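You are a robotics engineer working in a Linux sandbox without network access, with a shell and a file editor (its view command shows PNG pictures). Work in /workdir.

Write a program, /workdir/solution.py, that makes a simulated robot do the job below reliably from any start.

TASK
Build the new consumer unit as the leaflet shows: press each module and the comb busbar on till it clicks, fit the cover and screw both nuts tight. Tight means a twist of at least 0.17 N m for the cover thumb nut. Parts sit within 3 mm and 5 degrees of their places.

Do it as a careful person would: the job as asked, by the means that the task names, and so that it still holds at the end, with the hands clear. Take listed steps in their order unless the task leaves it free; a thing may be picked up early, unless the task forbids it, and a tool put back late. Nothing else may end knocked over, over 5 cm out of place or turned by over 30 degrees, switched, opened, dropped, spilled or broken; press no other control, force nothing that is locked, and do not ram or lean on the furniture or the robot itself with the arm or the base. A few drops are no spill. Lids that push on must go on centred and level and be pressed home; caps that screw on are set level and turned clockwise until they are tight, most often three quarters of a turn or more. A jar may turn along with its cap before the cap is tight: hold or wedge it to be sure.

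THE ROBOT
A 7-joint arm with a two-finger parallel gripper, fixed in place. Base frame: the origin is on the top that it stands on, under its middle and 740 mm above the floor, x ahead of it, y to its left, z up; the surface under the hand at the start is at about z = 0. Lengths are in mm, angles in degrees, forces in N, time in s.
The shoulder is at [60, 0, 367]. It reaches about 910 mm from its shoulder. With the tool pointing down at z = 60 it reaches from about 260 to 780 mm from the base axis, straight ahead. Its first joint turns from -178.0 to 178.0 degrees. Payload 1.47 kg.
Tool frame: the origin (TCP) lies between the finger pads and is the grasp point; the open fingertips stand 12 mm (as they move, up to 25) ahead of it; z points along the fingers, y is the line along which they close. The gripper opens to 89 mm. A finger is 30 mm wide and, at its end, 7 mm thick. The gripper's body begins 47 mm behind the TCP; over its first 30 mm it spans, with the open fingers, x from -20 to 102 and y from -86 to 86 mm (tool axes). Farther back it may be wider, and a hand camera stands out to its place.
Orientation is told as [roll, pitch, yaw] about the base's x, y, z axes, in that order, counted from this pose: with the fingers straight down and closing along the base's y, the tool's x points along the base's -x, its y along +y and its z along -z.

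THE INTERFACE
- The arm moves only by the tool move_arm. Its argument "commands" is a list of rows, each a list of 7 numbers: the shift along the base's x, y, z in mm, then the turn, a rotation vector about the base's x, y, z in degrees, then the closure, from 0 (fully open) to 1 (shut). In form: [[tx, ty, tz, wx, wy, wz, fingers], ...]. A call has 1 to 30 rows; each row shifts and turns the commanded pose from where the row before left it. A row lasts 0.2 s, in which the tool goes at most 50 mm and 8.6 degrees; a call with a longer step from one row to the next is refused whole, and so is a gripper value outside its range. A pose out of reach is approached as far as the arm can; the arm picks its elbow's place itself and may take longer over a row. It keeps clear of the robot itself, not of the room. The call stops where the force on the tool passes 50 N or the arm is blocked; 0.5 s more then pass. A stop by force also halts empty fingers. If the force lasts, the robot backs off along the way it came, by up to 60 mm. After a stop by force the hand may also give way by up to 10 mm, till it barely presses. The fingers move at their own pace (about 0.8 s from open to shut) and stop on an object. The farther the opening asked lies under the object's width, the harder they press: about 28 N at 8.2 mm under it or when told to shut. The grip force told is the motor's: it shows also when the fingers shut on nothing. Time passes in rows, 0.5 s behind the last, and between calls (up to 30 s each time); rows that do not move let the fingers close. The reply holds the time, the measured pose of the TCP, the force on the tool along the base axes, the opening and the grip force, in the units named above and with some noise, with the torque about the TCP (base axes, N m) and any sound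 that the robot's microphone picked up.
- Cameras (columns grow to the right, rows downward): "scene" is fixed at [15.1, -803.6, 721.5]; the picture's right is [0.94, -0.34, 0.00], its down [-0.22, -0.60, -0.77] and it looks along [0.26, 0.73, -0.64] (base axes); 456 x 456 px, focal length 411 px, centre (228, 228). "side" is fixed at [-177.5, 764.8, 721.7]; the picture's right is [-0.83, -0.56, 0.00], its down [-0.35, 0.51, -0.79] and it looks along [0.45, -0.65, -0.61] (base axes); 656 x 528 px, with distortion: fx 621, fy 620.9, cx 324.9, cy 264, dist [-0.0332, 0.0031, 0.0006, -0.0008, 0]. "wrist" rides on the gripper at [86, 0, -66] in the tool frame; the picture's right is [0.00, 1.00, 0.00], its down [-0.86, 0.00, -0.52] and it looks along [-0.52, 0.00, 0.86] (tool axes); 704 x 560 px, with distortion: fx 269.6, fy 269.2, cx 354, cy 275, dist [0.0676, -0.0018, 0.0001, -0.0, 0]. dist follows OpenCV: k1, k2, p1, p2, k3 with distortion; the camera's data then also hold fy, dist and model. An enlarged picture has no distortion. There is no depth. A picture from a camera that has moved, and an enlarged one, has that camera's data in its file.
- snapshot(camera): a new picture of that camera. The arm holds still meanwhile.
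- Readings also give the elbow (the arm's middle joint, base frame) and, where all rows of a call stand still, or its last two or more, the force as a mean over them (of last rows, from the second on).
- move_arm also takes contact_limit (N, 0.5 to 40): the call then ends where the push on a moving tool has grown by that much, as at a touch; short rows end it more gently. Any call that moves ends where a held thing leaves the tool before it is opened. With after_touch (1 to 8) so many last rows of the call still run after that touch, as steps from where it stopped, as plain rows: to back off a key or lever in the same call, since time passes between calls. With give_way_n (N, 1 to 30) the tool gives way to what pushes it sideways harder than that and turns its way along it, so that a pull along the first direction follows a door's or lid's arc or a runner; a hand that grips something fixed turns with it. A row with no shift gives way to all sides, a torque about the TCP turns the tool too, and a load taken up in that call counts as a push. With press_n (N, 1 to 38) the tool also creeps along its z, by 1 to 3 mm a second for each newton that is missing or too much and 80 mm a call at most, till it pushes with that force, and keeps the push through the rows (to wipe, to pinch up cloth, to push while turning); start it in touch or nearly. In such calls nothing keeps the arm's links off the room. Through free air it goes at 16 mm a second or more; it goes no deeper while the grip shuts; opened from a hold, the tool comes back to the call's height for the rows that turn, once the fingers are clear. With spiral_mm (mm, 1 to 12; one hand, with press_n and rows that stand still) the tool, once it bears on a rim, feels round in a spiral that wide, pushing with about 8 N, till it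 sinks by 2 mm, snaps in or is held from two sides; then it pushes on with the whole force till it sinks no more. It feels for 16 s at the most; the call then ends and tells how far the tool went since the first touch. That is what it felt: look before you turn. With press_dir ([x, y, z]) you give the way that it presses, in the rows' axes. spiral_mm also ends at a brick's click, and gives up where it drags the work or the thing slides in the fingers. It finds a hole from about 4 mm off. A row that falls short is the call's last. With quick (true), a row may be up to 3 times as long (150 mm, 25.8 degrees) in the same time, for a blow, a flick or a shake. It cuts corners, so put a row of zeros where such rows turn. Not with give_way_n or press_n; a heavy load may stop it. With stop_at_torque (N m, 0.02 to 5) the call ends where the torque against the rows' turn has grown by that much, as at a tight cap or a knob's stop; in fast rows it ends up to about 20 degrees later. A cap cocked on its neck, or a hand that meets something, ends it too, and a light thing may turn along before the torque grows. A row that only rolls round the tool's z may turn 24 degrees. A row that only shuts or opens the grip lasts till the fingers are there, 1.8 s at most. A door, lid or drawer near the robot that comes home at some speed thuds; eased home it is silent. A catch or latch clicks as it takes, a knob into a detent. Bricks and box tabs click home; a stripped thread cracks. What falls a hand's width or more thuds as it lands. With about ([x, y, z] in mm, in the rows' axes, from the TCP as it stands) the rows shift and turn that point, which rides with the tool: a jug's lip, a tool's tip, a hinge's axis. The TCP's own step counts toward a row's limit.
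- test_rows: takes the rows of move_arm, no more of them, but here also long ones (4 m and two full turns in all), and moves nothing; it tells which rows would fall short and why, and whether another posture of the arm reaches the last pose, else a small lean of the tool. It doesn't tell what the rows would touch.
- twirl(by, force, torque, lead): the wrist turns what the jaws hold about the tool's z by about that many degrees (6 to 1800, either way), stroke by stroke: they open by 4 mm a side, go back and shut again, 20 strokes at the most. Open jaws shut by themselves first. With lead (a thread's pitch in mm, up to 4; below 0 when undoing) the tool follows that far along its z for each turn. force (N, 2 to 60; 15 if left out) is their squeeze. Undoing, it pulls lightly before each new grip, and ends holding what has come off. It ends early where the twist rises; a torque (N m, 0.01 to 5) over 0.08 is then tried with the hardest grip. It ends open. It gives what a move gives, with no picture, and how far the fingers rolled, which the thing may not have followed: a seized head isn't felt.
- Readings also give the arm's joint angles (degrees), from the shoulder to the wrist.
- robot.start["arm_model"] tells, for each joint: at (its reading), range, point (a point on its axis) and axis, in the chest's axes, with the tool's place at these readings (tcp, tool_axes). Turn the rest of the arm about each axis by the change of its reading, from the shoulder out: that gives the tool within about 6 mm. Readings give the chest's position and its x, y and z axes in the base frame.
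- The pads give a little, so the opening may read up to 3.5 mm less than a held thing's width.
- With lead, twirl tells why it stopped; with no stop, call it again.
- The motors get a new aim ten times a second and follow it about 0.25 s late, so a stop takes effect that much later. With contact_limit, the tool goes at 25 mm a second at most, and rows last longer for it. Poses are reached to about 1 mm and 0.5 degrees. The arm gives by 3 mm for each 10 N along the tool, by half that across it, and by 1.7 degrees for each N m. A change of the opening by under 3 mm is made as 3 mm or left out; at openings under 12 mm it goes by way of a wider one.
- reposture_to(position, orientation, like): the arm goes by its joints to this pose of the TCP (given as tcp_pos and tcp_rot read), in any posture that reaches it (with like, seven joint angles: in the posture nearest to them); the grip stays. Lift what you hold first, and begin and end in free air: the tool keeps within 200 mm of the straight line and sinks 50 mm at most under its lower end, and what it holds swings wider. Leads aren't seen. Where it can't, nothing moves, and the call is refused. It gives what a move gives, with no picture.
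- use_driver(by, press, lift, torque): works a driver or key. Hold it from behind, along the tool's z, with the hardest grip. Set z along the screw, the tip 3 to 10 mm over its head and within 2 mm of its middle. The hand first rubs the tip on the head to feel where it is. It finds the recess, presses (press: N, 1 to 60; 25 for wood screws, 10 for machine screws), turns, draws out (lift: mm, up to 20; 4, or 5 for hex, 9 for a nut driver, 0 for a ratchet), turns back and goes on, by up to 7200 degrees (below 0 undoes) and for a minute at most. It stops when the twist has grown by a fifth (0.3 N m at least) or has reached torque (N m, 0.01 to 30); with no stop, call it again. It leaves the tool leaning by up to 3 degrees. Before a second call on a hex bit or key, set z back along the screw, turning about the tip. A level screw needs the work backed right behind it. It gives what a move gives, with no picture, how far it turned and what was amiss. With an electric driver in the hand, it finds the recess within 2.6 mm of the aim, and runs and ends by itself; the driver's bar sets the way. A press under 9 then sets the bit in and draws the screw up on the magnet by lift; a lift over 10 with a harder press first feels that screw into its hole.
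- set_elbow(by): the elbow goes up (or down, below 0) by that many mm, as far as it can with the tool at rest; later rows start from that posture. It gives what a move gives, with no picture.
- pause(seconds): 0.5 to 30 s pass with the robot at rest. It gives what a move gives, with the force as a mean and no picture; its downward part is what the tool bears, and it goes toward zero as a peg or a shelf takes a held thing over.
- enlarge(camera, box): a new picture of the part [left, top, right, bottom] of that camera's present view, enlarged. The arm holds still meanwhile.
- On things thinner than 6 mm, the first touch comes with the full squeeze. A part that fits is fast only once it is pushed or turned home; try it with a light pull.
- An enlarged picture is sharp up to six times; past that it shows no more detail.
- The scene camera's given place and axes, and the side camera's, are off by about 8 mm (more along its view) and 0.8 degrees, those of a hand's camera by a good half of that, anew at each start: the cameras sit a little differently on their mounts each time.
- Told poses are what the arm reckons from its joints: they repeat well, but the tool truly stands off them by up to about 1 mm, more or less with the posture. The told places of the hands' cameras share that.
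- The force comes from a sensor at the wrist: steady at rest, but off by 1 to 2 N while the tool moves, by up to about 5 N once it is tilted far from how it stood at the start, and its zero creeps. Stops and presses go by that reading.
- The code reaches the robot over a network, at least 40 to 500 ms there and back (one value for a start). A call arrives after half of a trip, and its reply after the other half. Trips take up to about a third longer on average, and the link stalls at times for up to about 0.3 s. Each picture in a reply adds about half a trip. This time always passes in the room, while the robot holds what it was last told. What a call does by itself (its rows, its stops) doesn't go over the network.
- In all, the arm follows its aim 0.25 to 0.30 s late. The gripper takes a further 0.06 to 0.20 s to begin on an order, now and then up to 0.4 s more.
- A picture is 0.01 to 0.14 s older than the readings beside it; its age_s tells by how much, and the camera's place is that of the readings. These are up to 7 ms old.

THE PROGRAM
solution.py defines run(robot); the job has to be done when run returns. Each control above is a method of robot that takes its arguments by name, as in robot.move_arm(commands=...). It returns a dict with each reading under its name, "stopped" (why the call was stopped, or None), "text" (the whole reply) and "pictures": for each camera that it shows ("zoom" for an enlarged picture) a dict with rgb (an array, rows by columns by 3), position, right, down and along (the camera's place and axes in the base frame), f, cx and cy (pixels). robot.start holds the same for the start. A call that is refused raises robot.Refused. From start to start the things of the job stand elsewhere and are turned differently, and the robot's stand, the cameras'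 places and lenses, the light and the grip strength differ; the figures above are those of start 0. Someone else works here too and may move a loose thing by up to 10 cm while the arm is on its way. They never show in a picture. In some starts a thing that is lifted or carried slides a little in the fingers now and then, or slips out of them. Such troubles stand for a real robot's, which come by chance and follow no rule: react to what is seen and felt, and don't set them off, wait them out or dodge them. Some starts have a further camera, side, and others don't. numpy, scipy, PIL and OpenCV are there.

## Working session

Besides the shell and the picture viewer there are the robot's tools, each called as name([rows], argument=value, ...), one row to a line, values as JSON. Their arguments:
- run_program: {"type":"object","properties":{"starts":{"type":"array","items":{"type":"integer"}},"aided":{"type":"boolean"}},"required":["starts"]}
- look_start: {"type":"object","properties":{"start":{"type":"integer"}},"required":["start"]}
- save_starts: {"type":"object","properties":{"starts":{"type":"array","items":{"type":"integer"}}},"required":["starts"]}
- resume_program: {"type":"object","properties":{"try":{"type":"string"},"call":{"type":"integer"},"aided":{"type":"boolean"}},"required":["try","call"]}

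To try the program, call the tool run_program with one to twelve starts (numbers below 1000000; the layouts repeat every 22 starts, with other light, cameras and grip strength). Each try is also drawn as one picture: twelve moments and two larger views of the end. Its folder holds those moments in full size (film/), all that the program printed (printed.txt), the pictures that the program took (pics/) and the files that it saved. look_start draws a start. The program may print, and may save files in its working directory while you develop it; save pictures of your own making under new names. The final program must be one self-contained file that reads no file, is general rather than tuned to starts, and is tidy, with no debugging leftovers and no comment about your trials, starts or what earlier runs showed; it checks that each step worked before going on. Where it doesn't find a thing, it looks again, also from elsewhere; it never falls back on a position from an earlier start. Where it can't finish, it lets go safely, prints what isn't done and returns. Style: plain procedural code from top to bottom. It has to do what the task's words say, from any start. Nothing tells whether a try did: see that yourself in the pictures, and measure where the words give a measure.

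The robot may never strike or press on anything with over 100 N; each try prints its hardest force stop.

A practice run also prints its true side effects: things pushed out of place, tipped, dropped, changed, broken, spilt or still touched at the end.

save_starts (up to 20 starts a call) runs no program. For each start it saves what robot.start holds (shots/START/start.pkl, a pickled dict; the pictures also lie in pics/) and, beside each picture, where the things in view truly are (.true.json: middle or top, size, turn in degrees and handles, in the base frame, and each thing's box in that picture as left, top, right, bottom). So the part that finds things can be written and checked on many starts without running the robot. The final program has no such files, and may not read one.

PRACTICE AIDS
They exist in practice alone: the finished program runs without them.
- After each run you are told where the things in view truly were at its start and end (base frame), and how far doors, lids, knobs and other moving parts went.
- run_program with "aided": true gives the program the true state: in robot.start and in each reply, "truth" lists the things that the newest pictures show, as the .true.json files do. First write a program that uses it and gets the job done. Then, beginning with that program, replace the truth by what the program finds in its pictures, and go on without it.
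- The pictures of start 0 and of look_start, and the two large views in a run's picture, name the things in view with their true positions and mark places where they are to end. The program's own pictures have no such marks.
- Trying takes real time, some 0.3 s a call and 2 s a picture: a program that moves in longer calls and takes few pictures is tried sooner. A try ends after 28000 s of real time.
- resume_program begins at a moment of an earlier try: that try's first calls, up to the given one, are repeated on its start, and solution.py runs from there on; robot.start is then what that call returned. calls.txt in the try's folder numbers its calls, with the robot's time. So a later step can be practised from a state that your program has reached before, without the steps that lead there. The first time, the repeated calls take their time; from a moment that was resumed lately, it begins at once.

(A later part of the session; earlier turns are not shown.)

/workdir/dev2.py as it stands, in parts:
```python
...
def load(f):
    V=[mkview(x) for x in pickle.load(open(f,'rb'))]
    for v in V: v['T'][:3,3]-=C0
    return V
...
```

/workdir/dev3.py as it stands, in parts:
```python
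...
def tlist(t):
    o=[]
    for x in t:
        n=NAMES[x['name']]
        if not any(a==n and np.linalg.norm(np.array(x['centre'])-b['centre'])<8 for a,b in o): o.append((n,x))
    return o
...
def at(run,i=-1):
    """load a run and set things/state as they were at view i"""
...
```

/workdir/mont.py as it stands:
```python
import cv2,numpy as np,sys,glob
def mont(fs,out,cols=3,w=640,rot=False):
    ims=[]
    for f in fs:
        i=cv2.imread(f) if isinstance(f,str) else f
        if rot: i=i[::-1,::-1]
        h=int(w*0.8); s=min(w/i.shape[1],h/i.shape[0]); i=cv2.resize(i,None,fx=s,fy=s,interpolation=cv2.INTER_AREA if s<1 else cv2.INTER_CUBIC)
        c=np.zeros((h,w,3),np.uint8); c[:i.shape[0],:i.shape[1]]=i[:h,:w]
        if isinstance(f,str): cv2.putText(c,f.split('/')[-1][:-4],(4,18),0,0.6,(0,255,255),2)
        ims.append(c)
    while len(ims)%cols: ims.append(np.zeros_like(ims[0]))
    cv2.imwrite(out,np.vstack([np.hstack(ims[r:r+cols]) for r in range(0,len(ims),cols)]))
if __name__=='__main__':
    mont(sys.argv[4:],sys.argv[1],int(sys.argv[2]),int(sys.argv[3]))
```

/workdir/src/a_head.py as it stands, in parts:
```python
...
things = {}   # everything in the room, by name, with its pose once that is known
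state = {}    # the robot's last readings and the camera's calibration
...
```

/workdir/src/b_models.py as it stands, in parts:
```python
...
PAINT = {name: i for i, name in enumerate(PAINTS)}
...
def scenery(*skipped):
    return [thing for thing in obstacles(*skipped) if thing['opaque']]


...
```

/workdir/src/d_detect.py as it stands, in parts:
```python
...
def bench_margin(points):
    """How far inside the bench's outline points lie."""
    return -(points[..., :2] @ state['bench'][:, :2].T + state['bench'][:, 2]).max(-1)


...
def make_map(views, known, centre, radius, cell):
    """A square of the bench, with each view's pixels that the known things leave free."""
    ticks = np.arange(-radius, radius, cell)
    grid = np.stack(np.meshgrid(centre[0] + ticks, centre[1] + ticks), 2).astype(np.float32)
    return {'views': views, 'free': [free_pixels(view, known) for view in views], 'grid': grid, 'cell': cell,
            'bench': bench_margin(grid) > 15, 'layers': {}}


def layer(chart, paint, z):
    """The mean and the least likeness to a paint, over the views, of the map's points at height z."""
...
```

```bash
cd /workdir && cat dev3.py show.sh; ls runs | tail -20; ./show.sh 033_start205 'blanking' 190 | head -120
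```

```text
import pickle,sys,time,os,glob
_f=[f for f in sorted(glob.glob('/workdir/src/[a-h]_*.py'))]
exec(compile(''.join(open(f).read() for f in _f),'all','exec'))
import dev
from mont import mont
np.set_printoptions(precision=2,suppress=True,linewidth=170)
if 'state' not in globals(): state={}
state['mount']=np.eye(4); state['shunned']=[]
def oldviews(O):
    V=[]
    for tag,T,pic,gap in O:
        v=dev.view(pic,T); M=pose(Rotation.from_euler('xyz',(-31.13,0,90),degrees=True).as_matrix(),(86.41,0,-66.13))
        told=v['T'].copy(); told[:3,3]=T[:3,3]+(told@inv(M))[:3,:3]@M[:3,3]
        im=v['im'].astype(np.float32)
        if 'dist' in pic:
            m=cv2.undistort(np.full(im.shape[:2],255,np.uint8),v['K'],np.array(pic['dist']))<250
            im=cv2.inpaint(v['im'],m.astype(np.uint8),1,cv2.INPAINT_NS).astype(np.float32) if 0 else im
        V.append(dict(im=v['im'],image=cv2.GaussianBlur(im,(0,0),.8),K=v['K'],told=told,hand=[dict(shape=hand_shape(gap)[:-2],pose=told@inv(M))],tag=tag))
    return V
def wire(v,things,s=1,im=None):
    if im is None: im=cv2.resize(np.clip(v['image'],0,255).astype(np.uint8)[...,::-1],None,fx=s,fy=s,interpolation=cv2.INTER_CUBIC)
    c=camera_of(v)
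    for t in things:
        e=visible_edges(v,c,t['shape'],t['pose'],[o for o in things if o is not t]+v['hand'],1.5)
        for a in project(v['K'],c,apply(t['pose'],e[0])): cv2.circle(im,tuple(int(x) for x in (a+.5)*s),1,(255,0,255),-1)
    return im
NAMES={'consumer unit cover':'cover','red isolator switch':'isolator','earth leakage breaker':'rcd','purple toggle breaker':'purple','blue toggle breaker':'blue','orange toggle breaker':'orange','yellow toggle breaker':'yellow','green toggle breaker':'green','grey blanking module':'blank','comb busbar':'busbar','cover thumb nut':'nut','consumer unit leaflet':'leaflet','grooved block':'block','slotted stand':'stand'}
def tlist(t):
    o=[]
    for x in t:
        n=NAMES[x['name']]
        if not any(a==n and np.linalg.norm(np.array(x['centre'])-b['centre'])<8 for a,b in o): o.append((n,x))
    return o
def centred(R,c,sh): return pose(R,np.array(c)-R@bounds(sh).mean(0))
NAMES.update({'earth leakage breaker':'earth leakage breaker','grey blanking module':'blanking module',**{f'{c} toggle breaker':f'{c} breaker' for c in 'purple blue orange yellow green'.split()}})
def white_of(V):
    px=np.vstack([v['image'][30:420:4,40:660:4].reshape(-1,3) for v in V]); m=px.min(1); return np.median(px[m>np.percentile(m,93)],0)
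class Lazy(dict):
    def __missing__(self,k):
        if k!='image': raise KeyError(k)
        self[k]=cv2.imdecode(self['jpg'],1).astype(np.float32); return self[k]
def loadrun(d):
    o=pickle.load(open(f'/workdir/runs/{d}/o.pkl','rb'))
    o['views']=[Lazy(v,likeness={}) for v in o['views']]
    things.clear(); things.update(make_parts())
    add_fixture('pedestal', [box((-215, 141), (-130, 219), (70, 101), 'slate'), disc(0, 0, 110, (0, 70), 'slate'), disc(-90, 180, 45, (101, 1200), 'slate')])
    add_fixture('column', [disc(60, 0, 65, (101, 430), 'white')])
    state.update(o['state']); state['held']=None; state['shunned']=[]
    return o['views'],tlist(o['truth'])
def err(th,T,t):
    c=middle(dict(th,pose=T)); e=[(np.linalg.norm(c-x['centre']),(heading(T)-x['yaw']+180)%360-180 if x['tilt']<80 else 0) for a,x in t if a in th['name']]
    return '%.0f/%.0f'%min(e) if e else '?'

def log(*a):
    a=list(a)
    if len(a)>2 and isinstance(a[1],dict):
        T=a[2]; a[1:3]=[a[1]['name'][:8],None if T is None else '%s yaw %.0f up %s'%(middle(dict(a[1],pose=T)).round(1),heading(T),T[2,:3].round(1))]
    print(*[round(float(x),2) if isinstance(x,(float,np.floating)) else x for x in a])
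def at(run,i=-1):
    """load a run and set things/state as they were at view i"""
    d=os.path.basename(sorted(glob.glob(f'/workdir/runs/{run}*'))[0]); V,t=loadrun(d); o=pickle.load(open(f'/workdir/runs/{d}/o.pkl','rb')); v=V[i]
    prepare_parts()
    for n,x in o['things'].items():
        if n not in things: things[n]=x
        if 'seat' in x: things[n]['seat']=x['seat']
        things[n]['pose']=v['poses'].get(n)
    state.update(mount=v['mount'],tool=v['tool'],joints=v['joints'],gap=v['gap'],built=list(v['built']))
    if v['held']:
        p=state['held']=things[v['held']]; p.update(in_hand=inv(v['tool'])@p['pose'],width=v['gap'])
    return V,t
#!/bin/sh
# show.sh run [from-regex] : compact log
sed -n "/${2:-.}/,\$p" runs/$1*/log.txt | sed 's/| joint angles.*chest axes: [^|]*//; s/time_s.*| force/force/; s/stopped in row \([0-9]*\): the force on the tool changed[^[]*/TOUCH /; s/  */ /g' | cut -c1-${3:-300}
029_start177
029_start178
029_start182
029_start187
029_start189
029_start190
029_start193
029_start194
030_start193
031_start190
032_start200
032_start201
032_start202
032_start203
032_start205
032_start206
032_start207
032_start208
033_start205
033_start208
[31 v13 75s] find blanking [ 30. -858.1 32.9] yaw 91 up [-0. 0. -1.] 0.51
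[31 v13 75s] find busbar [ 260.2 -371.1 7.8] yaw 126 up [0. 0.5 0.9] 0.64
[31 v13 75s] find left nut [ 283. -610.9 10.1] yaw 0 up [-0. -0. 1.] 0.67
[31 v13 75s] find right nu [ 160.1 -557.8 10.2] yaw 8 up [ 0. -0. 1.] 0.54
[31 v13 75s] wall 440
[31 v13 75s] find block [ 370. -398.9 8.1] yaw -90 up [0. 0. 1.] 0.75
[31 v13 75s] ===== isolator
[36 v15 113s] find isolator [184.2 300.3 18. ] yaw -123 up [ 1. 0. -0.] 0.82
[36 v15 113s] plan aside 45.00 65.00 [19.3 0. 75.7] [-0.7 0. -0.7] [270.1 380. 0. ]
[39 v16 122s] hover isolator [184.8 300.1 18. ] yaw 29 up [ 1. -0. 0.] 0.57 [0.6 0.4]
[46 v16 136s] grip 45.30 26.20 [0.5, 0.5, -0.6]
[49 v16 142s] drift [ 67. 1. 2. 147. -59. 23. -22.] [ 77. 1. -8. 147. -58. 23. -22.]
[50 v16 143s] drift [ 54. 1. 1. 148. -57. -1. -4.] [ 69. 1. -14. 148. -57. -2. -4.]
[54 v17 148s] in hand 0.96 [-0.6 -0.3 -0.8] [-0.3 -0. -0.5]
[60 v17 160s] reach TOUCH 4.61
[60 v17 160s] put 0.60
[67 v19 171s] find isolator [270.5 379.9 37.2] yaw -90 up [-0. 0. 1.] 0.71
[67 v19 171s] plan seat 45.00 65.00 [ 0. 0. 72.2] [ 0. 0. -1.] [308.5 -78.2 30.1]
[70 v20 180s] hover isolator [269.8 379.7 37.3] yaw -90 up [-0. -0. 1.] 0.82 [0.7 0.1]
[80 v20 197s] grip 44.70 25.20 [0.7, -0.4, -0.4]
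[87 v21 208s] in hand 0.95 [-0.3 -0.3 -0.5] [ 0.1 -0. -0.4]
[87 v21 208s] sight [0.3 0.2 0. ] off [-1. -1.2 91.2] [-0.2 0.2 0.7]
[89 v21 215s] lowered [ 0. 0.5 -0.2]
[90 v22 215s] in hand 0.96 [ 0.2 -0. -0.3] [-0. -0. 0.1]
[90 v22 215s] sight [ 0.1 0.8 -0. ] off [ 2. -0.1 14.1] [ 0.2 0.1 -0.3]
[93 v22 219s] lowered [ 0.7 -0.7 0. ]
[94 v23 219s] in hand 0.95 [-0.2 -0. 0.3] [-0. 0. -0.]
[94 v23 219s] sight [0.4 0.6 0. ] off [ 0.9 -0.5 7.7] [ 0. -0.4 0.2]
[95 v23 220s] lowered [ 0.1 0.2 -0.2]
[96 v23 222s] SOUND ['heard: snap']
[96 v23 222s] reach TOUCH 1.86
[96 v23 222s] lowered [-0.1 0.5 -0.2]
[97 v23 224s] press 3 {} [-4.9, 1.4, 10.3] 
[104 v25 236s] seated 0.94 [-0.1 0.7 -0.1] [ 0.2 0.2 -0.2]
[104 v25 236s] ===== earth leakage breaker
[109 v27 244s] find earth le [ 31.7 -395.1 18. ] yaw 111 up [1. 0. 0.] 0.70
[109 v27 244s] plan aside 45.90 65.90 [18.2 42. 22.9] [-1. -0. 0.] [ 251.4 -488. 17.8]
[112 v28 252s] hover earth le [ 31.7 -394.9 18. ] yaw 75 up [ 1. 0. -0.] 0.78 [0.3 0.2]
[117 v28 264s] grip 45.90 25.20 [0.6, -0.9, -0.1]
[122 v29 271s] loose 0.66 0.80
[122 v29 271s] in hand 0.66 [-0.2 -0.3 -0.2] [-0.1 0. 0.2]
[126 v29 281s] reach TOUCH 4.98
[126 v29 281s] put 0.56
[133 v31 293s] find earth le [ 268.3 -520.9 17.9] yaw 67 up [1. 0. 0.] 0.67
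[133 v31 293s] plan aside 45.00 65.00 [13.1 0. 68.7] [-1. 0. -0.3] [ 270.1 -520.1 0. ]
[136 v32 300s] hover earth le [ 268.5 -520.6 18. ] yaw 142 up [ 1. -0. 0.] 0.56 [0.4 0.1]
[141 v32 311s] grip 44.70 25.30 [0.8, 0.0, 0.1]
[148 v33 322s] in hand 0.84 [-0.4 -0.2 -0.3] [-0.1 0. -0.1]
[151 v33 330s] reach TOUCH 4.28
[151 v33 330s] put 0.31
[158 v35 341s] find earth le [ 270.3 -519.8 37.3] yaw -150 up [-0. -0. 1.] 0.53
[162 v37 353s] find earth le [ 270.6 -519.9 37.5] yaw -150 up [-0. 0. 1.] 0.54
[162 v37 353s] fallen earth le [ 270.6 -519.8 37.9] yaw -150 up [-0. 0. 1.] 0.54
[162 v37 353s] plan seat 45.00 65.00 [ 8.5 0. 72.2] [ 0. 0. -1.] [ 308.8 -114.2 30.1]
[165 v38 385s] hover earth le [ 270.6 -519.7 37.6] yaw -150 up [-0. -0. 1.] 0.53 [0.2 0.1]
[170 v38 397s] grip 44.70 24.90 [0.9, 0.5, -0.3]
[176 v39 406s] in hand 0.97 [-0.6 -0.3 -0.6] [ 0.4 -0.1 -0.2]
[176 v39 406s] sight [ 0.1 -0.2 0.3] off [ 0.8 0.1 90.6] [0.1 0.1 0.4]
[181 v39 416s] lowered [ 0.4 -0.1 -0.3]
[182 v40 416s] in hand 0.93 [ 0.2 -0.2 -0.2] [-0.1 0.1 -0.1]
[182 v40 416s] sight [0.2 0.4 0.3] off [ 2. -0.8 13.8] [ 0.1 -0.1 0. ]
[184 v40 419s] lowered [0.3 0.3 0.3]
[185 v41 419s] in hand 0.93 [ 0. -0.1 0.2] [-0.1 0. -0.1]
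[185 v41 419s] sight [0.4 0.3 0.3] off [0.3 0.3 8.1] [ 0.1 -0.1 0.1]
[185 v41 419s] lowered [0.1 0.3 0.1]
[186 v41 421s] reach TOUCH 2.73
[186 v41 421s] lowered [0.2 0.3 0.7]
[187 v41 423s] press 14 {} [-2.3, 1.2, 11.8] 
[187 v41 423s] at [0.8 0.8 0.6]
[188 v41 425s] press 22 {} [-4.2, 1.6, 19.9] 
[188 v41 425s] at [0.8 0.9 0.5]
[189 v41 427s] press 30 {} [-6.3, 0.1, 27.7] 
[189 v41 427s] at [ 1.5 1.2 -0.7]
[190 v41 429s] SOUND ['heard: snap']
[190 v41 429s] press 37 {} [-10.0, 3.6, 35.0] 
[190 v41 429s] at [ 0.1 0.3 -2.9]
[191 v41 431s] press 3 {} [1.2, -0.8, -3.0] 
[198 v43 442s] seated 0.98 [-0. 0.4 -0.1] [ 0.3 0.1 -0. ]
[198 v43 442s] ===== purple breaker
[202 v45 448s] find purple b [ 115. -313.8 45.1] yaw -79 up [-0. -0. 1.] 0.60
[207 v47 469s] find purple b [ 114.9 -313.9 45.1] yaw -79 up [-0. 0. 1.] 0.61
[207 v47 469s] fallen purple b [ 115. -313.9 45.5] yaw -79 up [-0. 0. 1.] 0.61
[207 v47 469s] plan seat 45.00 65.00 [ 8.5 0. 72.2] [ 0. 0. -1.] [ 308.9 -141.2 30.1]
[210 v48 504s] hover purple b [ 115.2 -314. 45.1] yaw -79 up [-0. -0. 1.] 0.59 [0.3 0.3]
[213 v48 513s] grip 44.70 24.40 [1.2, -0.1, -0.1]
[218 v49 520s] in hand 0.80 [ 0.8 -0.1 -0.7] [-0.1 0.1 0. ]
[218 v49 520s] sight [0.2 0.6 0.3] off [-0.3 -0.9 90.7] [0. 0. 0.2]
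[223 v49 529s] lowered [-0.4 -0.7 0.5]
[224 v50 529s] loose 0.71 0.74
[224 v50 529s] in hand 0.71 [-0.8 -0.1 -0.3] [-0. -0. 0.]
[224 v50 529s] sight [-0.5 1.2 0.1] off [ 1.5 -1.1 15. ] [-0.1 0.1 -0.3]
[229 v50 537s] lowered [-0.9 -0.8 -0. ]
[230 v51 537s] loose 0.73 0.73
[230 v51 537s] in hand 0.73 [0.2 0.1 0.1] [-0. -0. -0.]
[230 v51 537s] sight [-0.5 1.2 -0.1] off [-0.5 -0.9 8.1] [-0.1 0.1 0.2]
[234 v51 544s] lowered [-0.4 -0.2 0.7]
[235 v51 545s] reach TOUCH 3.19
[235 v51 545s] lowered [-0.3 0.1 1.2]
[236 v51 547s] press 14 {} [-2.5, 1.3, 12.9] 
[236 v51 547s] at [-0. 0.4 1. ]
[237 v51 549s] press 22 {} [-4.8, 1.9, 20.7] 
[237 v51 549s] at [0.1 0.5 0.8]
[238 v51 551s] SOUND ['heard: snap']
[238 v51 551s] press 30 {} [-7.2, 3.2, 26.3] 
[238 v51 551s] at [ 0. 0.4 -2.2]
[239 v51 553s] press 3 {} [-0.7, -0.2, 3.3] 
[246 v53 564s] seated 0.96 [0.4 0.5 0.6] [-0.1 -0.1 0.1]
[246 v53 564s] ===== blue breaker
[251 v55 574s] find blue bre [249.5 58.1 45.3] yaw -90 up [ 0. -0. 1.] 0.76
[251 v55 574s] plan seat 45.00 65.00 [ 8.5 0. 72.2] [ 0. 0. -1.] [ 309.1 -159.2 30.1]
[252 v55 579s] drift [-44. -0. 63. 158. 79. 3. -17.] [-35. -0. 54. 158. 80. 3. -18.]
[255 v56 584s] hover blue bre [251.2 59.1 45.3] yaw -90 up [0. 0. 1.] 0.71 [2. 0.1]
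[262 v56 598s] grip 44.70 24.90 [0.7, -0.2, 0.0]
[272 v57 613s] in hand 0.85 [-0.8 -0.4 -0.3] [-0. -0.1 -0. ]
[272 v57 613s] sight [-0.1 0.6 0.3] off [-0.2 -0.4 90.2] [ 0.4 -0.2 0.1]
[277 v57 623s] lowered [-1.1 -0.4 -0.6]
[278 v58 623s] loose 0.70 0.77
[278 v58 623s] in hand 0.70 [ 0.6 0.2 -0.2] [-0. 0.1 0. ]
[278 v58 623s] sight [-0.4 1. -0.1] off [ 1.9 -1. 13.9] [-0.1 -0. -0.2]
[280 v58 627s] lowered [0.3 0.3 0.5]
```

```bash
cd /workdir; cat stock.py; cat runs/032_start208/printed.txt; cat runs/032_start205/printed.txt
```

```text
# stock.py pattern... : redo explore() offline on recorded runs and compare with the truth
from dev3 import *
import dev3,json
S={}
def lg(*a):
    if a[0]=='find': S[a[1]['name']]=a[3]
    if a[0]=='calibration': S['cal']='%s z%.1f y%.2f'%(a[1],a[4][2],a[5])
dev3.log=lg
for d in sorted(sum([glob.glob(f'runs/{p}*/o.pkl') for p in sys.argv[1:]],[])):
    d=d.split('/')[1]; V,t=loadrun(d); t0=time.time()
    n=next(i for i,v in enumerate(V) if v['poses']['unit'] is not None); m=n+6
    state.update(mount=np.eye(4),height_slack=10,bench=np.array([[0,0,-1e3]]),built=['unit'])
    it=iter(V[n:m]); dev3.viewpoints=lambda *a:range(6); dev3.travel=lambda *a:0; dev3.look=lambda *a:next(it); dev3.lift=lambda *a:0; dev3.survey=lambda *a:V[:n]
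    explore(None); out=''
    for name,th in things.items():
        if 'rests' not in th or name in('unit','leaflet'): continue
        c=[x for a,x in t if a in name and (name!='block' or a=='block')]
        if th['pose'] is None: out+=' %s:NONE(%.2f)'%(name[:4],S[name]); continue
        e=min([np.linalg.norm(middle(th)-x['centre']) for x in c] or [-1])
        out+=' %s%.0f'%(name[:2],100*S.get(name,0))+('!%d'%e if e>6 else '')
    print(d[4:],S['cal'],out,'%.0fs'%(time.time()-t0),flush=True)
    for v in V: v.clear()
earth leakage breaker: the fingers didn't close on it as they should
earth leakage breaker: it has moved in the fingers
earth leakage breaker: it has moved in the fingers
orange breaker: it has moved in the fingers
busbar: it slipped out of the fingers
busbar: it has moved in the fingers
busbar: there is no way to move it
busbar: there is no way to move it
busbar: there is no way to move it
Stopped, since the busbar can't be fitted. Not fitted: busbar, cover, left nut, right nut.
earth leakage breaker: the fingers didn't get down to it
blue breaker: the arm stopped on its way (stopped in row 1: the arm was blocked (arm near the robot's body); the commanded pose is now the measured one)
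blanking module: it isn't where it was
blanking module: it isn't where it was
blanking module: the fingers didn't close on it as they should
blanking module: the fingers didn't get down to it
blanking module: it isn't where it was
blanking module: it isn't where it was
blanking module: it isn't where it was
blanking module: it isn't where it was
blanking module: it isn't where it was
blanking module: the fingers didn't close on it as they should
blanking module: the fingers didn't close on it as they should
blanking module: it isn't where it was
blanking module: it isn't where it was
blanking module: the fingers didn't close on it as they should
Stopped, since the blanking module can't be fitted. Not fitted: blanking module, busbar, cover, left nut, right nut.
```

```bash
cd /workdir && ./show.sh 033_start205 '===== blanking' 170 | grep -v 'lowered\|sight\|in hand\|loose\|drift\| at \[' | head -110
```

```text
[425 v89 942s] ===== blanking module
[430 v91 949s] find blanking [ 44.5 -860.5 32.9] yaw 90 up [ 0. 0. -1.] 0.62
[430 v91 949s] plan slide 0.00 20.00 [ 9.6 -24.9 -31.1] [-0.6 -0. 0.8] [ 31.5 -812.2 65.8]
[433 v92 957s] hover blanking [ 42.6 -864.2 32.9] yaw 90 up [ 0. 0. -1.] 0.47 [4.2 0.2]
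[436 v92 965s] reach SHORT 10.24
[437 v92 968s] TROUBLE blanking module the fingers didn't get down to it
[442 v94 972s] find blanking [ 54.5 -862.3 32.9] yaw 91 up [ 0. 0. -1.] 0.58
[446 v96 980s] find blanking [ 54.6 -862.1 32.9] yaw 90 up [ 0. 0. -1.] 0.59
[446 v96 980s] fallen blanking [-107.4 -758.8 60.8] yaw 168 up [-0.2 0.9 0.3] 0.63
[446 v96 980s] plan slide 0.00 20.00 [ 10.9 18.6 -31.1] [-0.6 -0. 0.8] [ 97.8 -837.3 65.8]
[449 v97 1000s] hover blanking [ 54.6 -864.4 32.9] yaw 90 up [ 0. 0. -1.] 0.50 [2.3 0.3]
[459 v97 1018s] reach SHORT 8.90
[460 v97 1019s] slid force: [0.0, -0.5, 0.2] | torque: [0.06, 0.0, 0.01] | finger_gap: 19.5 | grip_force: 0.0 
[466 v99 1028s] find blanking [ -23.2 -857.8 32.9] yaw 91 up [-0. -0. -1.] 0.56
[471 v101 1044s] find blanking [ 98.3 -856.8 32.9] yaw 91 up [ 0. 0. -1.] 0.31
[471 v101 1044s] fallen blanking [ -23.4 -857.3 31.8] yaw -90 up [ 0. 0. -1.] 0.60
[471 v101 1044s] plan slide 0.00 20.00 [ 17.7 6.3 -23.3] [-0.7 0.4 0.5] [ -66.3 -830.8 64.6]
[474 v102 1068s] hover blanking [ -23.4 -856.5 31.8] yaw 90 up [-0. -0. -1.] 0.20 [0.8 0. ]
[474 v102 1068s] TROUBLE blanking module it isn't where it was
[479 v104 1075s] find blanking [ -32.9 -861.7 31.8] yaw 90 up [-0. -0. -1.] 0.58
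[483 v106 1084s] find blanking [ -32.9 -861.6 31.8] yaw 90 up [-0. -0. -1.] 0.58
[483 v106 1084s] fallen blanking [ -97.4 -834.1 51. ] yaw -180 up [ 0.3 0.6 -0.8] 0.64
[483 v106 1084s] plan slide 0.00 20.00 [ 8.5 34.1 -31.3] [-0.6 0. 0.8] [ -75.9 -835.3 64.6]
[486 v107 1108s] hover blanking [ -31. -865.5 31.8] yaw 90 up [-0. -0. -1.] 0.72 [4.3 0.1]
[490 v107 1118s] reach SHORT 18.48
[491 v107 1120s] TROUBLE blanking module the fingers didn't get down to it
[496 v109 1126s] find blanking [ -46.2 -863.6 31.8] yaw 90 up [-0. -0. -1.] 0.62
[496 v109 1126s] plan slide 0.00 20.00 [ 12.6 -14.3 -28.4] [-0.7 -0.4 0.5] [ -94.1 -849.6 64.7]
[499 v110 1135s] hover blanking [ -46.2 -863.6 31.8] yaw 90 up [-0. -0. -1.] 0.19 [0. 0.]
[499 v110 1135s] TROUBLE blanking module it isn't where it was
[504 v112 1141s] find blanking [ -58.2 -863.1 31.8] yaw 90 up [-0. -0. -1.] 0.58
[508 v114 1149s] find blanking [ -58.2 -863.1 31.8] yaw 90 up [-0. -0. -1.] 0.58
[508 v114 1149s] fallen blanking [ -57.8 -861.8 32.4] yaw 90 up [ 0. 0. -1.] 0.58
[508 v114 1149s] plan slide 0.00 20.00 [ 13.3 -25.8 -28.3] [-0.9 0. 0.5] [-106.2 -849.1 64.7]
[511 v115 1171s] hover blanking [ -58.2 -863.1 31.8] yaw 90 up [-0. -0. -1.] 0.00 [0. 0.]
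[511 v115 1171s] TROUBLE blanking module it isn't where it was
[516 v117 1177s] find blanking [ -67.3 -862.9 31.8] yaw 90 up [-0. -0. -1.] 0.56
[520 v119 1185s] find blanking [ -67.3 -862.9 31.8] yaw 90 up [-0. -0. -1.] 0.55
[520 v119 1185s] fallen blanking [ -67.9 -862.4 32.5] yaw 90 up [-0. -0. -1.] 0.70
[520 v119 1185s] plan slide 0.00 20.00 [ 15.1 4.6 -23.2] [-0.7 -0.4 0.5] [-101.9 -826.7 65.4]
[523 v120 1202s] hover blanking [ -64.2 -859.3 32.5] yaw 88 up [-0. -0. -1.] 0.35 [4.7 2.2]
[537 v122 1224s] find blanking [ -73. -860.9 32.5] yaw 90 up [-0. -0. -1.] 0.55
[541 v124 1232s] find blanking [ -73. -861. 32.5] yaw 90 up [-0. -0. -1.] 0.55
[541 v124 1232s] fallen blanking [ -68.1 -860.9 37.5] yaw 90 up [ 0. 0.1 -1. ] 0.73
[541 v124 1232s] plan slide 0.00 20.00 [ 7. 33.2 -26.5] [-0.8 -0.5 0.4] [-108.3 -825.7 70. ]
[544 v125 1251s] hover blanking [ -68.3 -863.8 37.5] yaw 97 up [ 0. 0.1 -1. ] 0.26 [3.6 7. ]
[544 v125 1251s] TROUBLE blanking module it isn't where it was
[549 v127 1257s] find blanking [ -72. -861.3 37.5] yaw 90 up [ 0. 0.1 -1. ] 0.52
[553 v129 1264s] find blanking [ -71.9 -861.3 37.5] yaw 90 up [ 0. 0.1 -1. ] 0.52
[553 v129 1264s] fallen blanking [ -71.7 -861.3 38.3] yaw 90 up [ 0. 0.2 -1. ] 0.71
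[553 v129 1264s] plan slide 0.00 20.00 [ 16.2 -7.2 -26.2] [-0.8 -0.5 0.4] [-112.4 -826.4 70.8]
[556 v130 1279s] hover blanking [ -72.2 -858.7 38.3] yaw 90 up [ 0. 0.2 -1. ] 0.14 [2.7 0.2]
[556 v130 1279s] TROUBLE blanking module it isn't where it was
[561 v132 1286s] find blanking [ -74. -861.3 38.3] yaw 90 up [ 0. 0.2 -1. ] 0.53
[565 v134 1292s] find blanking [ -74. -861.2 38.3] yaw 90 up [ 0. 0.2 -1. ] 0.51
[565 v134 1292s] fallen blanking [ -72.1 -860.4 38.4] yaw 90 up [ 0. 0.5 -0.9] 0.53
[565 v134 1292s] plan slide 0.00 20.00 [ 13.3 47.4 -26.2] [-0.8 -0.5 0.4] [-104.3 -818.3 70.8]
[568 v135 1312s] hover blanking [ -74. -861.2 38.3] yaw 90 up [ 0. 0.2 -1. ] 0.00 [0. 0.]
[568 v135 1312s] TROUBLE blanking module it isn't where it was
[573 v137 1319s] find blanking [ -75.5 -861. 38.3] yaw 90 up [ 0. 0.2 -1. ] 0.51
[577 v139 1325s] find blanking [ -75.6 -861. 38.3] yaw 90 up [ 0. 0.2 -1. ] 0.51
[577 v139 1325s] fallen blanking [ -72. -860.5 45.3] yaw 90 up [ 0. 0.4 -0.9] 0.54
[577 v139 1325s] plan slide 0.00 20.00 [ 15.1 40.4 -27.4] [-0.9 -0.1 0.5] [-105.9 -818.1 70.8]
[580 v140 1344s] hover blanking [ -75.6 -861. 38.3] yaw 90 up [ 0. 0.2 -1. ] 0.00 [0. 0.]
[580 v140 1344s] TROUBLE blanking module it isn't where it was
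[585 v142 1350s] find blanking [ -77.1 -861.2 38.3] yaw 90 up [ 0. 0.2 -1. ] 0.51
[589 v144 1357s] find blanking [ -54.3 -861.1 39.3] yaw 90 up [ 0. 0.7 -0.7] 0.53
[589 v144 1357s] fallen blanking [ -76.8 -861. 37.9] yaw 90 up [ 0. 0.2 -1. ] 0.66
[589 v144 1357s] plan slide 0.00 20.00 [ 19.3 -14.5 -27.1] [-0.9 -0.1 0.5] [-108.4 -818.2 70.1]
[592 v145 1374s] hover blanking [ -78.8 -861. 37.9] yaw 90 up [ 0. 0.2 -1. ] 0.22 [2. 0.2]
[592 v145 1374s] TROUBLE blanking module it isn't where it was
[597 v147 1380s] find blanking [ -77.9 -861.1 37.9] yaw 90 up [ 0. 0.2 -1. ] 0.53
[601 v149 1387s] find blanking [ -77.9 -861.1 37.9] yaw 90 up [ 0. 0.2 -1. ] 0.53
[601 v149 1387s] fallen blanking [ -78.4 -861.5 35.9] yaw 89 up [-0. 0.2 -1. ] 0.70
[601 v149 1387s] plan slide 0.00 20.00 [ 19.7 -9.8 -26.1] [-0.8 -0.5 0.4] [-109.5 -818.2 68.3]
[604 v150 1402s] hover blanking [ -79.3 -857.8 35.9] yaw 90 up [-0. 0.2 -1. ] 0.11 [3.7 0.6]
[604 v150 1402s] TROUBLE blanking module it isn't where it was
[609 v152 1408s] find blanking [ -79.1 -861.7 35.9] yaw 89 up [ 0. 0.2 -1. ] 0.53
[613 v154 1414s] find blanking [ -79.1 -861.7 35.9] yaw 89 up [ 0. 0.2 -1. ] 0.53
[613 v154 1414s] fallen blanking [ -81. -861.4 32.4] yaw 90 up [ 0. 0.1 -1. ] 0.63
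[613 v154 1414s] plan slide 0.00 20.00 [ 7.2 44.4 -27.4] [-0.9 -0.1 0.5] [ -98.1 -813.3 68.3]
[616 v155 1430s] hover blanking [ -79.1 -861.7 35.9] yaw 89 up [ 0. 0.2 -1. ] 0.00 [0. 0.]
[616 v155 1430s] TROUBLE blanking module it isn't where it was
[621 v157 1437s] find blanking [ -80.1 -861.7 35.9] yaw 90 up [ 0. 0.2 -1. ] 0.52
[625 v159 1444s] find blanking [ -79.7 -861.5 35.9] yaw 89 up [ 0. 0.2 -1. ] 0.52
[625 v159 1444s] fallen blanking [-122.1 -828.5 46.2] yaw 179 up [ 0.2 0.8 -0.6] 0.74
[625 v159 1444s] plan aside 17.60 37.60 [ 0. 18.7 66. ] [ 0. -0.9 -0.5] [ 270. -520. 0.]
[628 v160 1462s] hover blanking [-121.4 -828.6 46.2] yaw -179 up [ 0.2 0.8 -0.6] 0.60 [1.3 1.3]
[637 v160 1479s] grip 7.20 0.10 [-1.2, -0.1, -0.5]
[640 v160 1484s] TROUBLE blanking module the fingers didn't close on it as they should
[645 v162 1492s] find blanking [-126.8 -833.7 46.2] yaw 170 up [ 0.2 0.8 -0.6] 0.33
[649 v164 1506s] find blanking [-127. -834.5 46.2] yaw 169 up [ 0.2 0.8 -0.6] 0.34
[649 v164 1506s] fallen blanking [-113.7 -828.5 46.7] yaw -180 up [-0.1 0.8 -0.6] 0.37
[666 v172 1549s] find leaflet [ 549.9 -316.3 130. ] yaw -86 up [0. 0.9 0.5] 0.71
[666 v172 1549s] find cover [494.2 181. 41. ] yaw -76 up [-0. 0. 1.] 0.75
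[666 v172 1549s] find blanking [250. 102. 40.9] yaw 90 up [-0. 0. 1.] 0.47
[666 v172 1549s] find busbar [ 260.2 -371.2 7.8] yaw 126 up [0. 0.5 0.9] 0.62
[666 v172 1549s] find left nut [ 282.9 -610.8 10.1] yaw -15 up [ 0. -0. 1.] 0.66
[666 v172 1549s] find right nu [ 160.3 -556.9 10.1] yaw -7 up [0. 0. 1.] 0.54
[670 v174 1576s] find blanking [249.2 102.5 40.9] yaw 90 up [ 0. -0. 1.] 0.68
[670 v174 1576s] plan seat 45.00 65.00 [ 8.5 0. 72.2] [ 0. 0. -1.] [ 309.5 -231.2 30. ]
[674 v175 1586s] hover blanking [250.3 103.1 40.9] yaw 90 up [ 0. -0. 1.] 0.63 [1.2 0.1]
[680 v175 1598s] grip 44.70 24.40 [-0.9, 0.4, 0.3]
[707 v178 1638s] reach TOUCH 3.21
[708 v178 1640s] press 14 {} [-5.1, 3.4, 14.3] 
[709 v178 1642s] press 22 {} [-7.5, 5.2, 22.5] 
[710 v178 1644s] press 30 {} [-10.2, 5.1, 29.2] 
[711 v178 1646s] press 37 {} [-10.3, 7.0, 35.5] 
[712 v178 1648s] press 38 {} [-10.3, 6.8, 36.2] 
[713 v178 1650s] press 3 {} [-2.8, 1.1, 6.0] 
```

```bash
cd /workdir && ./show.sh 033_start205 '\[713 v178' 170 | grep -v 'sight\|loose\|drift' | head -120; python - <<'E'
from dev3 import *
V,t=at('033_start205',91)
print(state['bench'])
for n,x in t: print(n,x['centre'],bench_margin(np.array(x['centre'])))
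E
```

```text
[713 v178 1650s] press 3 {} [-2.8, 1.1, 6.0] 
[713 v178 1650s] TROUBLE blanking module it didn't click
[715 v179 1653s] in hand 0.93 [-0.4 -0.2 -3.1] [ 1.3 0.3 179.9]
[715 v179 1653s] plan aside 45.00 65.00 [-10.1 0.5 69.4] [ 0. -0. -1.] [270. 350. 0.]
[720 v180 1663s] in hand 0.88 [-0.5 -0.2 0.2] [ 0. -0. 0.1]
[725 v180 1674s] reach TOUCH 4.28
[725 v180 1674s] put 0.20
[732 v182 1685s] find blanking [270.3 351.1 32.9] yaw -120 up [ 0. -0. 1.] 0.86
[732 v182 1685s] plan seat 45.00 65.00 [ 8.5 0. 72.2] [ 0. 0. -1.] [ 309.5 -231.2 30. ]
[735 v183 1693s] hover blanking [270. 351.5 33. ] yaw -120 up [ 0. -0. 1.] 0.83 [0.5 0.1]
[738 v183 1702s] grip 44.70 24.50 [-1.1, 0.4, 0.2]
[746 v184 1715s] in hand 0.85 [-0.1 -0.7 -0.3] [-0.1 0.5 -0.2]
[751 v184 1725s] lowered [-0.2 0.1 0. ]
[752 v185 1725s] in hand 0.94 [-0.5 0. -0.1] [-0.1 -0.3 0.1]
[757 v185 1732s] lowered [-0.1 -1.2 -0.1]
[758 v186 1732s] in hand 0.67 [-0.3 -0.1 0. ] [ 0. -0.1 0.1]
[762 v186 1739s] lowered [ 0.2 -0.3 -0.3]
[763 v186 1740s] reach TOUCH 4.28
[763 v186 1740s] lowered [0.1 0.6 2.2]
[764 v186 1742s] SOUND ['heard: snap']
[764 v186 1742s] press 14 {} [-6.9, 1.3, 13.5] 
[764 v186 1742s] at [ 0.4 0.7 -0.8]
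[765 v186 1744s] press 3 {} [-3.4, -1.6, 2.1] 
[772 v188 1755s] seated 0.71 [-0.3 2.8 1.8] [ 2.1 -0.2 0.4]
[772 v188 1755s] TROUBLE blanking module it doesn't sit in its place
[777 v190 1763s] find blanking [ 310.6 -231.1 64.8] yaw -90 up [0. 0. 1.] 0.63
[777 v190 1763s] plan seat 45.00 65.00 [ 8.5 0. 72.2] [ 0. 0. -1.] [ 309.5 -231.2 30. ]
[780 v191 1771s] hover blanking [ 309.8 -231.3 64.7] yaw -90 up [0. 0. 1.] 0.66 [1.2 0.8]
[785 v191 1780s] grip 44.70 25.80 [-0.8, 0.9, 0.6]
[786 v191 1782s] SOUND ['heard: pop']
[789 v192 1785s] in hand 0.88 [-1.1 -0.1 1.8] [-0.3 -0.3 -0.1]
[794 v192 1794s] lowered [0. 0.5 0.5]
[795 v193 1794s] in hand 0.83 [0.2 0.3 0.1] [ 0. -0.1 0.1]
[797 v193 1797s] lowered [-0.4 0.6 0.6]
[798 v194 1797s] in hand 0.63 [ 0.1 -0.4 0.2] [0. 0.3 0.1]
[798 v194 1797s] TROUBLE blanking module it has moved in the fingers
[800 v195 1801s] in hand 0.93 [-0.1 0.2 -0.1] [-0. -0.2 -0.3]
[800 v195 1801s] plan seat 45.00 65.00 [ 9.3 0.1 74.6] [ 0. 0. -1.] [ 309.5 -231.2 30. ]
[802 v196 1802s] in hand 0.89 [ 0.1 -0. -0.4] [0. 0.1 0. ]
[804 v196 1808s] lowered [0.3 0.5 0.5]
[805 v197 1808s] in hand 0.83 [-0.9 0.2 0.7] [-0.5 -0.1 -0.3]
[810 v197 1816s] reach TOUCH 9.09
[811 v197 1817s] reach TOUCH 19.06
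[811 v197 1817s] lowered [ 0.4 -0.4 17. ]
[812 v197 1822s] press 9 {} [-0.8, 2.2, 9.0] 
[812 v197 1822s] at [ 1.1 1.3 16.7]
[812 v197 1822s] TROUBLE blanking module it caught on its way down to its seat
[816 v198 1829s] in hand 0.89 [ 0.3 -0.1 0.1] [-0. 0.2 -0.1]
[818 v198 1837s] reach TOUCH 4.26
[818 v198 1837s] put 0.23
[822 v198 1844s] cpu 658.25 built 7
[[  -1.      0.   -100.  ]
 [  -0.03    1.   -546.7 ]
 [   1.     -0.   -758.  ]
 [   1.      0.01 -758.91]
 [   0.      1.   -550.  ]
 [   0.71    0.71 -916.41]
 [  -1.     -0.01 -102.34]
 [  -1.     -0.09 -163.87]
 [  -0.     -1.   -842.  ]
 [   0.64   -0.77 -993.82]
 [   0.52   -0.85 -966.71]]
cover [496.0, 180.0, 41.0] 260.64524699723853
isolator [184.0, 301.0, 18.0] 249.0
earth leakage breaker [32.0, -396.0, 18.0] 130.07850186483103
purple breaker [116.0, -314.0, 46.0] 214.9553156952969
blue breaker [250.0, 58.0, 46.0] 350.0
orange breaker [143.0, -465.0, 46.0] 240.3301928982231
yellow breaker [250.0, 211.0, 46.0] 339.0
green breaker [124.0, -359.0, 46.0] 222.47101025667206
blanking module [250.0, 103.0, 41.0] 350.0
busbar [261.0, -372.0, 8.0] 359.323314086691
nut [159.0, -558.0, 11.0] 255.3293258211392
nut [281.0, -612.0, 11.0] 230.0
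leaflet [570.0, -315.0, 133.0] 188.0
block [370.0, -400.0, 8.0] 388.0
stand [129.0, -390.0, 11.0] 227.13740716602376
stand [250.0, 135.0, 11.0] 350.0
```

```bash
cd /workdir && grep -l "REFUSED\|near the robot" runs/*/log.txt runs/*/printed.txt; grep -h "REFUSED\|near the robot" runs/030*/log.txt runs/029*/log.txt | cut -c1-220 | head -40; head -5 runs/032_start205/calls.txt; grep -n -i "refus" runs/032_start20*/calls.txt | head -20
```

```text
runs/023_start125/log.txt
runs/029_start193/log.txt
runs/007_start0/printed.txt
runs/023_start125/printed.txt
runs/029_start193/printed.txt
runs/032_start203/printed.txt
runs/032_start205/printed.txt
[306 v58 606s] STOP move_arm stopped in row 1: the arm was blocked (arm near the robot's body); the commanded pose is now the measured one [346.4, -30.2, 182.5] 44.80
[306 v58 606s] TROUBLE blue breaker the arm stopped on its way (stopped in row 1: the arm was blocked (arm near the robot's body); the commanded pose is now the measured one)
[315 v59 617s] STOP move_arm stopped in row 1: the arm was blocked (arm near the robot's body); the commanded pose is now the measured one [357.4, -90.0, 188.5] 44.80
[316 v59 618s] STOP move_arm stopped in row 1: the arm was blocked (arm near the robot's body); the commanded pose is now the measured one [357.4, -90.1, 188.4] 44.80
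[317 v59 620s] STOP move_arm stopped in row 1: the arm was blocked (arm near the robot's body); the commanded pose is now the measured one [357.4, -90.1, 188.4] 44.80
[317 v59 620s] TROUBLE blue breaker the arm stopped on its way (stopped in row 1: the arm was blocked (arm near the robot's body); the commanded pose is now the measured one)
1 6.9 s move_arm
2 10.4 s reposture_to
3 14.0 s reposture_to
4 14.3 s enlarge
5 16.1 s reposture_togrep: runs/030*/log.txt: No such file or directory
```

```bash
cd /workdir && cat > mar.py <<'E'
from dev3 import *
for d in sorted(glob.glob('runs/02[3-9]*/o.pkl')):
    o=pickle.load(open(d,'rb')); 
    if 'bench' not in o['state']: continue
    state['bench']=o['state']['bench']; t=tlist(o['truth'])
    m=sorted((round(float(bench_margin(np.array(x['centre'])))),n[:6]) for n,x in t)
    print(d[5:-6],m[:3])
E
python mar.py
```

```text
023_start107 [(152, 'leafle'), (214, 'cover'), (226, 'nut')]
023_start121 [(16, 'cover'), (93, 'leafle'), (212, 'blanki')]
023_start122 [(183, 'leafle'), (220, 'blue b'), (253, 'nut')]
023_start125 [(195, 'earth '), (202, 'leafle'), (214, 'isolat')]
023_start126 [(146, 'leafle'), (198, 'nut'), (231, 'isolat')]
023_start127 [(145, 'leafle'), (173, 'nut'), (192, 'isolat')]
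023_start130 [(158, 'leafle'), (196, 'nut'), (232, 'nut')]
023_start131 [(146, 'leafle'), (177, 'earth '), (213, 'cover')]
024_start122 [(183, 'leafle'), (220, 'blue b'), (253, 'nut')]
024_start132 [(170, 'leafle'), (231, 'nut'), (251, 'busbar')]
024_start133 [(165, 'leafle'), (235, 'isolat'), (265, 'earth ')]
024_start134 [(172, 'leafle'), (226, 'earth '), (247, 'nut')]
024_start135 [(215, 'leafle'), (217, 'isolat'), (247, 'cover')]
024_start136 [(136, 'leafle'), (243, 'orange'), (263, 'nut')]
024_start137 [(152, 'leafle'), (206, 'yellow'), (223, 'nut')]
024_start138 [(159, 'busbar'), (161, 'leafle'), (205, 'nut')]
025_start141 [(126, 'leafle'), (213, 'busbar'), (238, 'isolat')]
025_start143 [(28, 'cover'), (102, 'leafle'), (212, 'blanki')]
025_start144 [(179, 'leafle'), (211, 'blue b'), (253, 'stand')]
025_start145 [(136, 'leafle'), (180, 'nut'), (192, 'cover')]
025_start146 [(185, 'leafle'), (189, 'nut'), (224, 'isolat')]
025_start150 [(111, 'leafle'), (133, 'cover'), (204, 'blanki')]
025_start151 [(153, 'leafle'), (208, 'cover'), (220, 'nut')]
025_start160 [(141, 'leafle'), (164, 'busbar'), (202, 'nut')]
026_start145 []
027_start145 [(136, 'leafle'), (161, 'cover'), (171, 'cover')]
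028_start146 [(185, 'leafle'), (189, 'nut'), (224, 'isolat')]
028_start149 [(149, 'leafle'), (179, 'nut'), (194, 'isolat')]
028_start154 [(182, 'leafle'), (235, 'nut'), (253, 'yellow')]
028_start155 [(147, 'leafle'), (222, 'isolat'), (254, 'nut')]
028_start156 [(178, 'leafle'), (229, 'earth '), (250, 'nut')]
028_start168 [(167, 'leafle'), (185, 'nut'), (206, 'isolat')]
029_start177 [(171, 'leafle'), (240, 'isolat'), (265, 'earth ')]
029_start178 [(182, 'leafle'), (226, 'earth '), (247, 'nut')]
029_start182 [(123, 'leafle'), (141, 'busbar'), (188, 'nut')]
029_start187 [(28, 'cover'), (100, 'leafle'), (212, 'blanki')]
029_start189 [(130, 'leafle'), (174, 'nut'), (190, 'busbar')]
029_start190 [(179, 'leafle'), (195, 'nut'), (218, 'isolat')]
029_start193 [(143, 'leafle'), (161, 'nut'), (192, 'isolat')]
029_start194 [(113, 'leafle'), (136, 'cover'), (196, 'blanki')]
```

```bash
cd /workdir && cat > m2.py <<'E'
from dev3 import *
V,t=at(sys.argv[1],14)
print([(n,x['centre']) for n,x in t if n in('cover','leaflet')]); print(state['bench'])
n=next(i for i,v in enumerate(V) if v['poses']['unit'] is not None)
for th in things.values():
    if 'rests' in th: th['pose']=None
ch=make_map(V[:n],scenery(),(250,0),950,4)
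w=layer(ch,PAINT['wood'],0)[0]; m=bench_margin(ch['grid'])
im=np.dstack([w*255]*3).astype(np.uint8); im[np.abs(m)<3]=(0,0,255)
cv2.imwrite('v/a.png',cv2.resize(im[::-1],None,fx=1.6,fy=1.6))
E
python m2.py 029_start187
```

```text
[('cover', [474.0, 704.0, 41.0]), ('leaflet', [589.0, 254.0, 133.0])]
[[   0.      1.   -946.  ]
 [   1.     -0.02 -761.71]
 [  -1.      0.   -100.  ]
 [   0.83    0.56 -815.37]
 [  -0.01   -1.   -393.41]
 [   0.     -1.   -398.  ]
 [  -0.99    0.16 -242.32]
 [  -1.      0.01 -106.99]
 [   0.96    0.29 -737.83]
 [   1.     -0.   -758.  ]
 [   1.      0.03 -753.71]]
```

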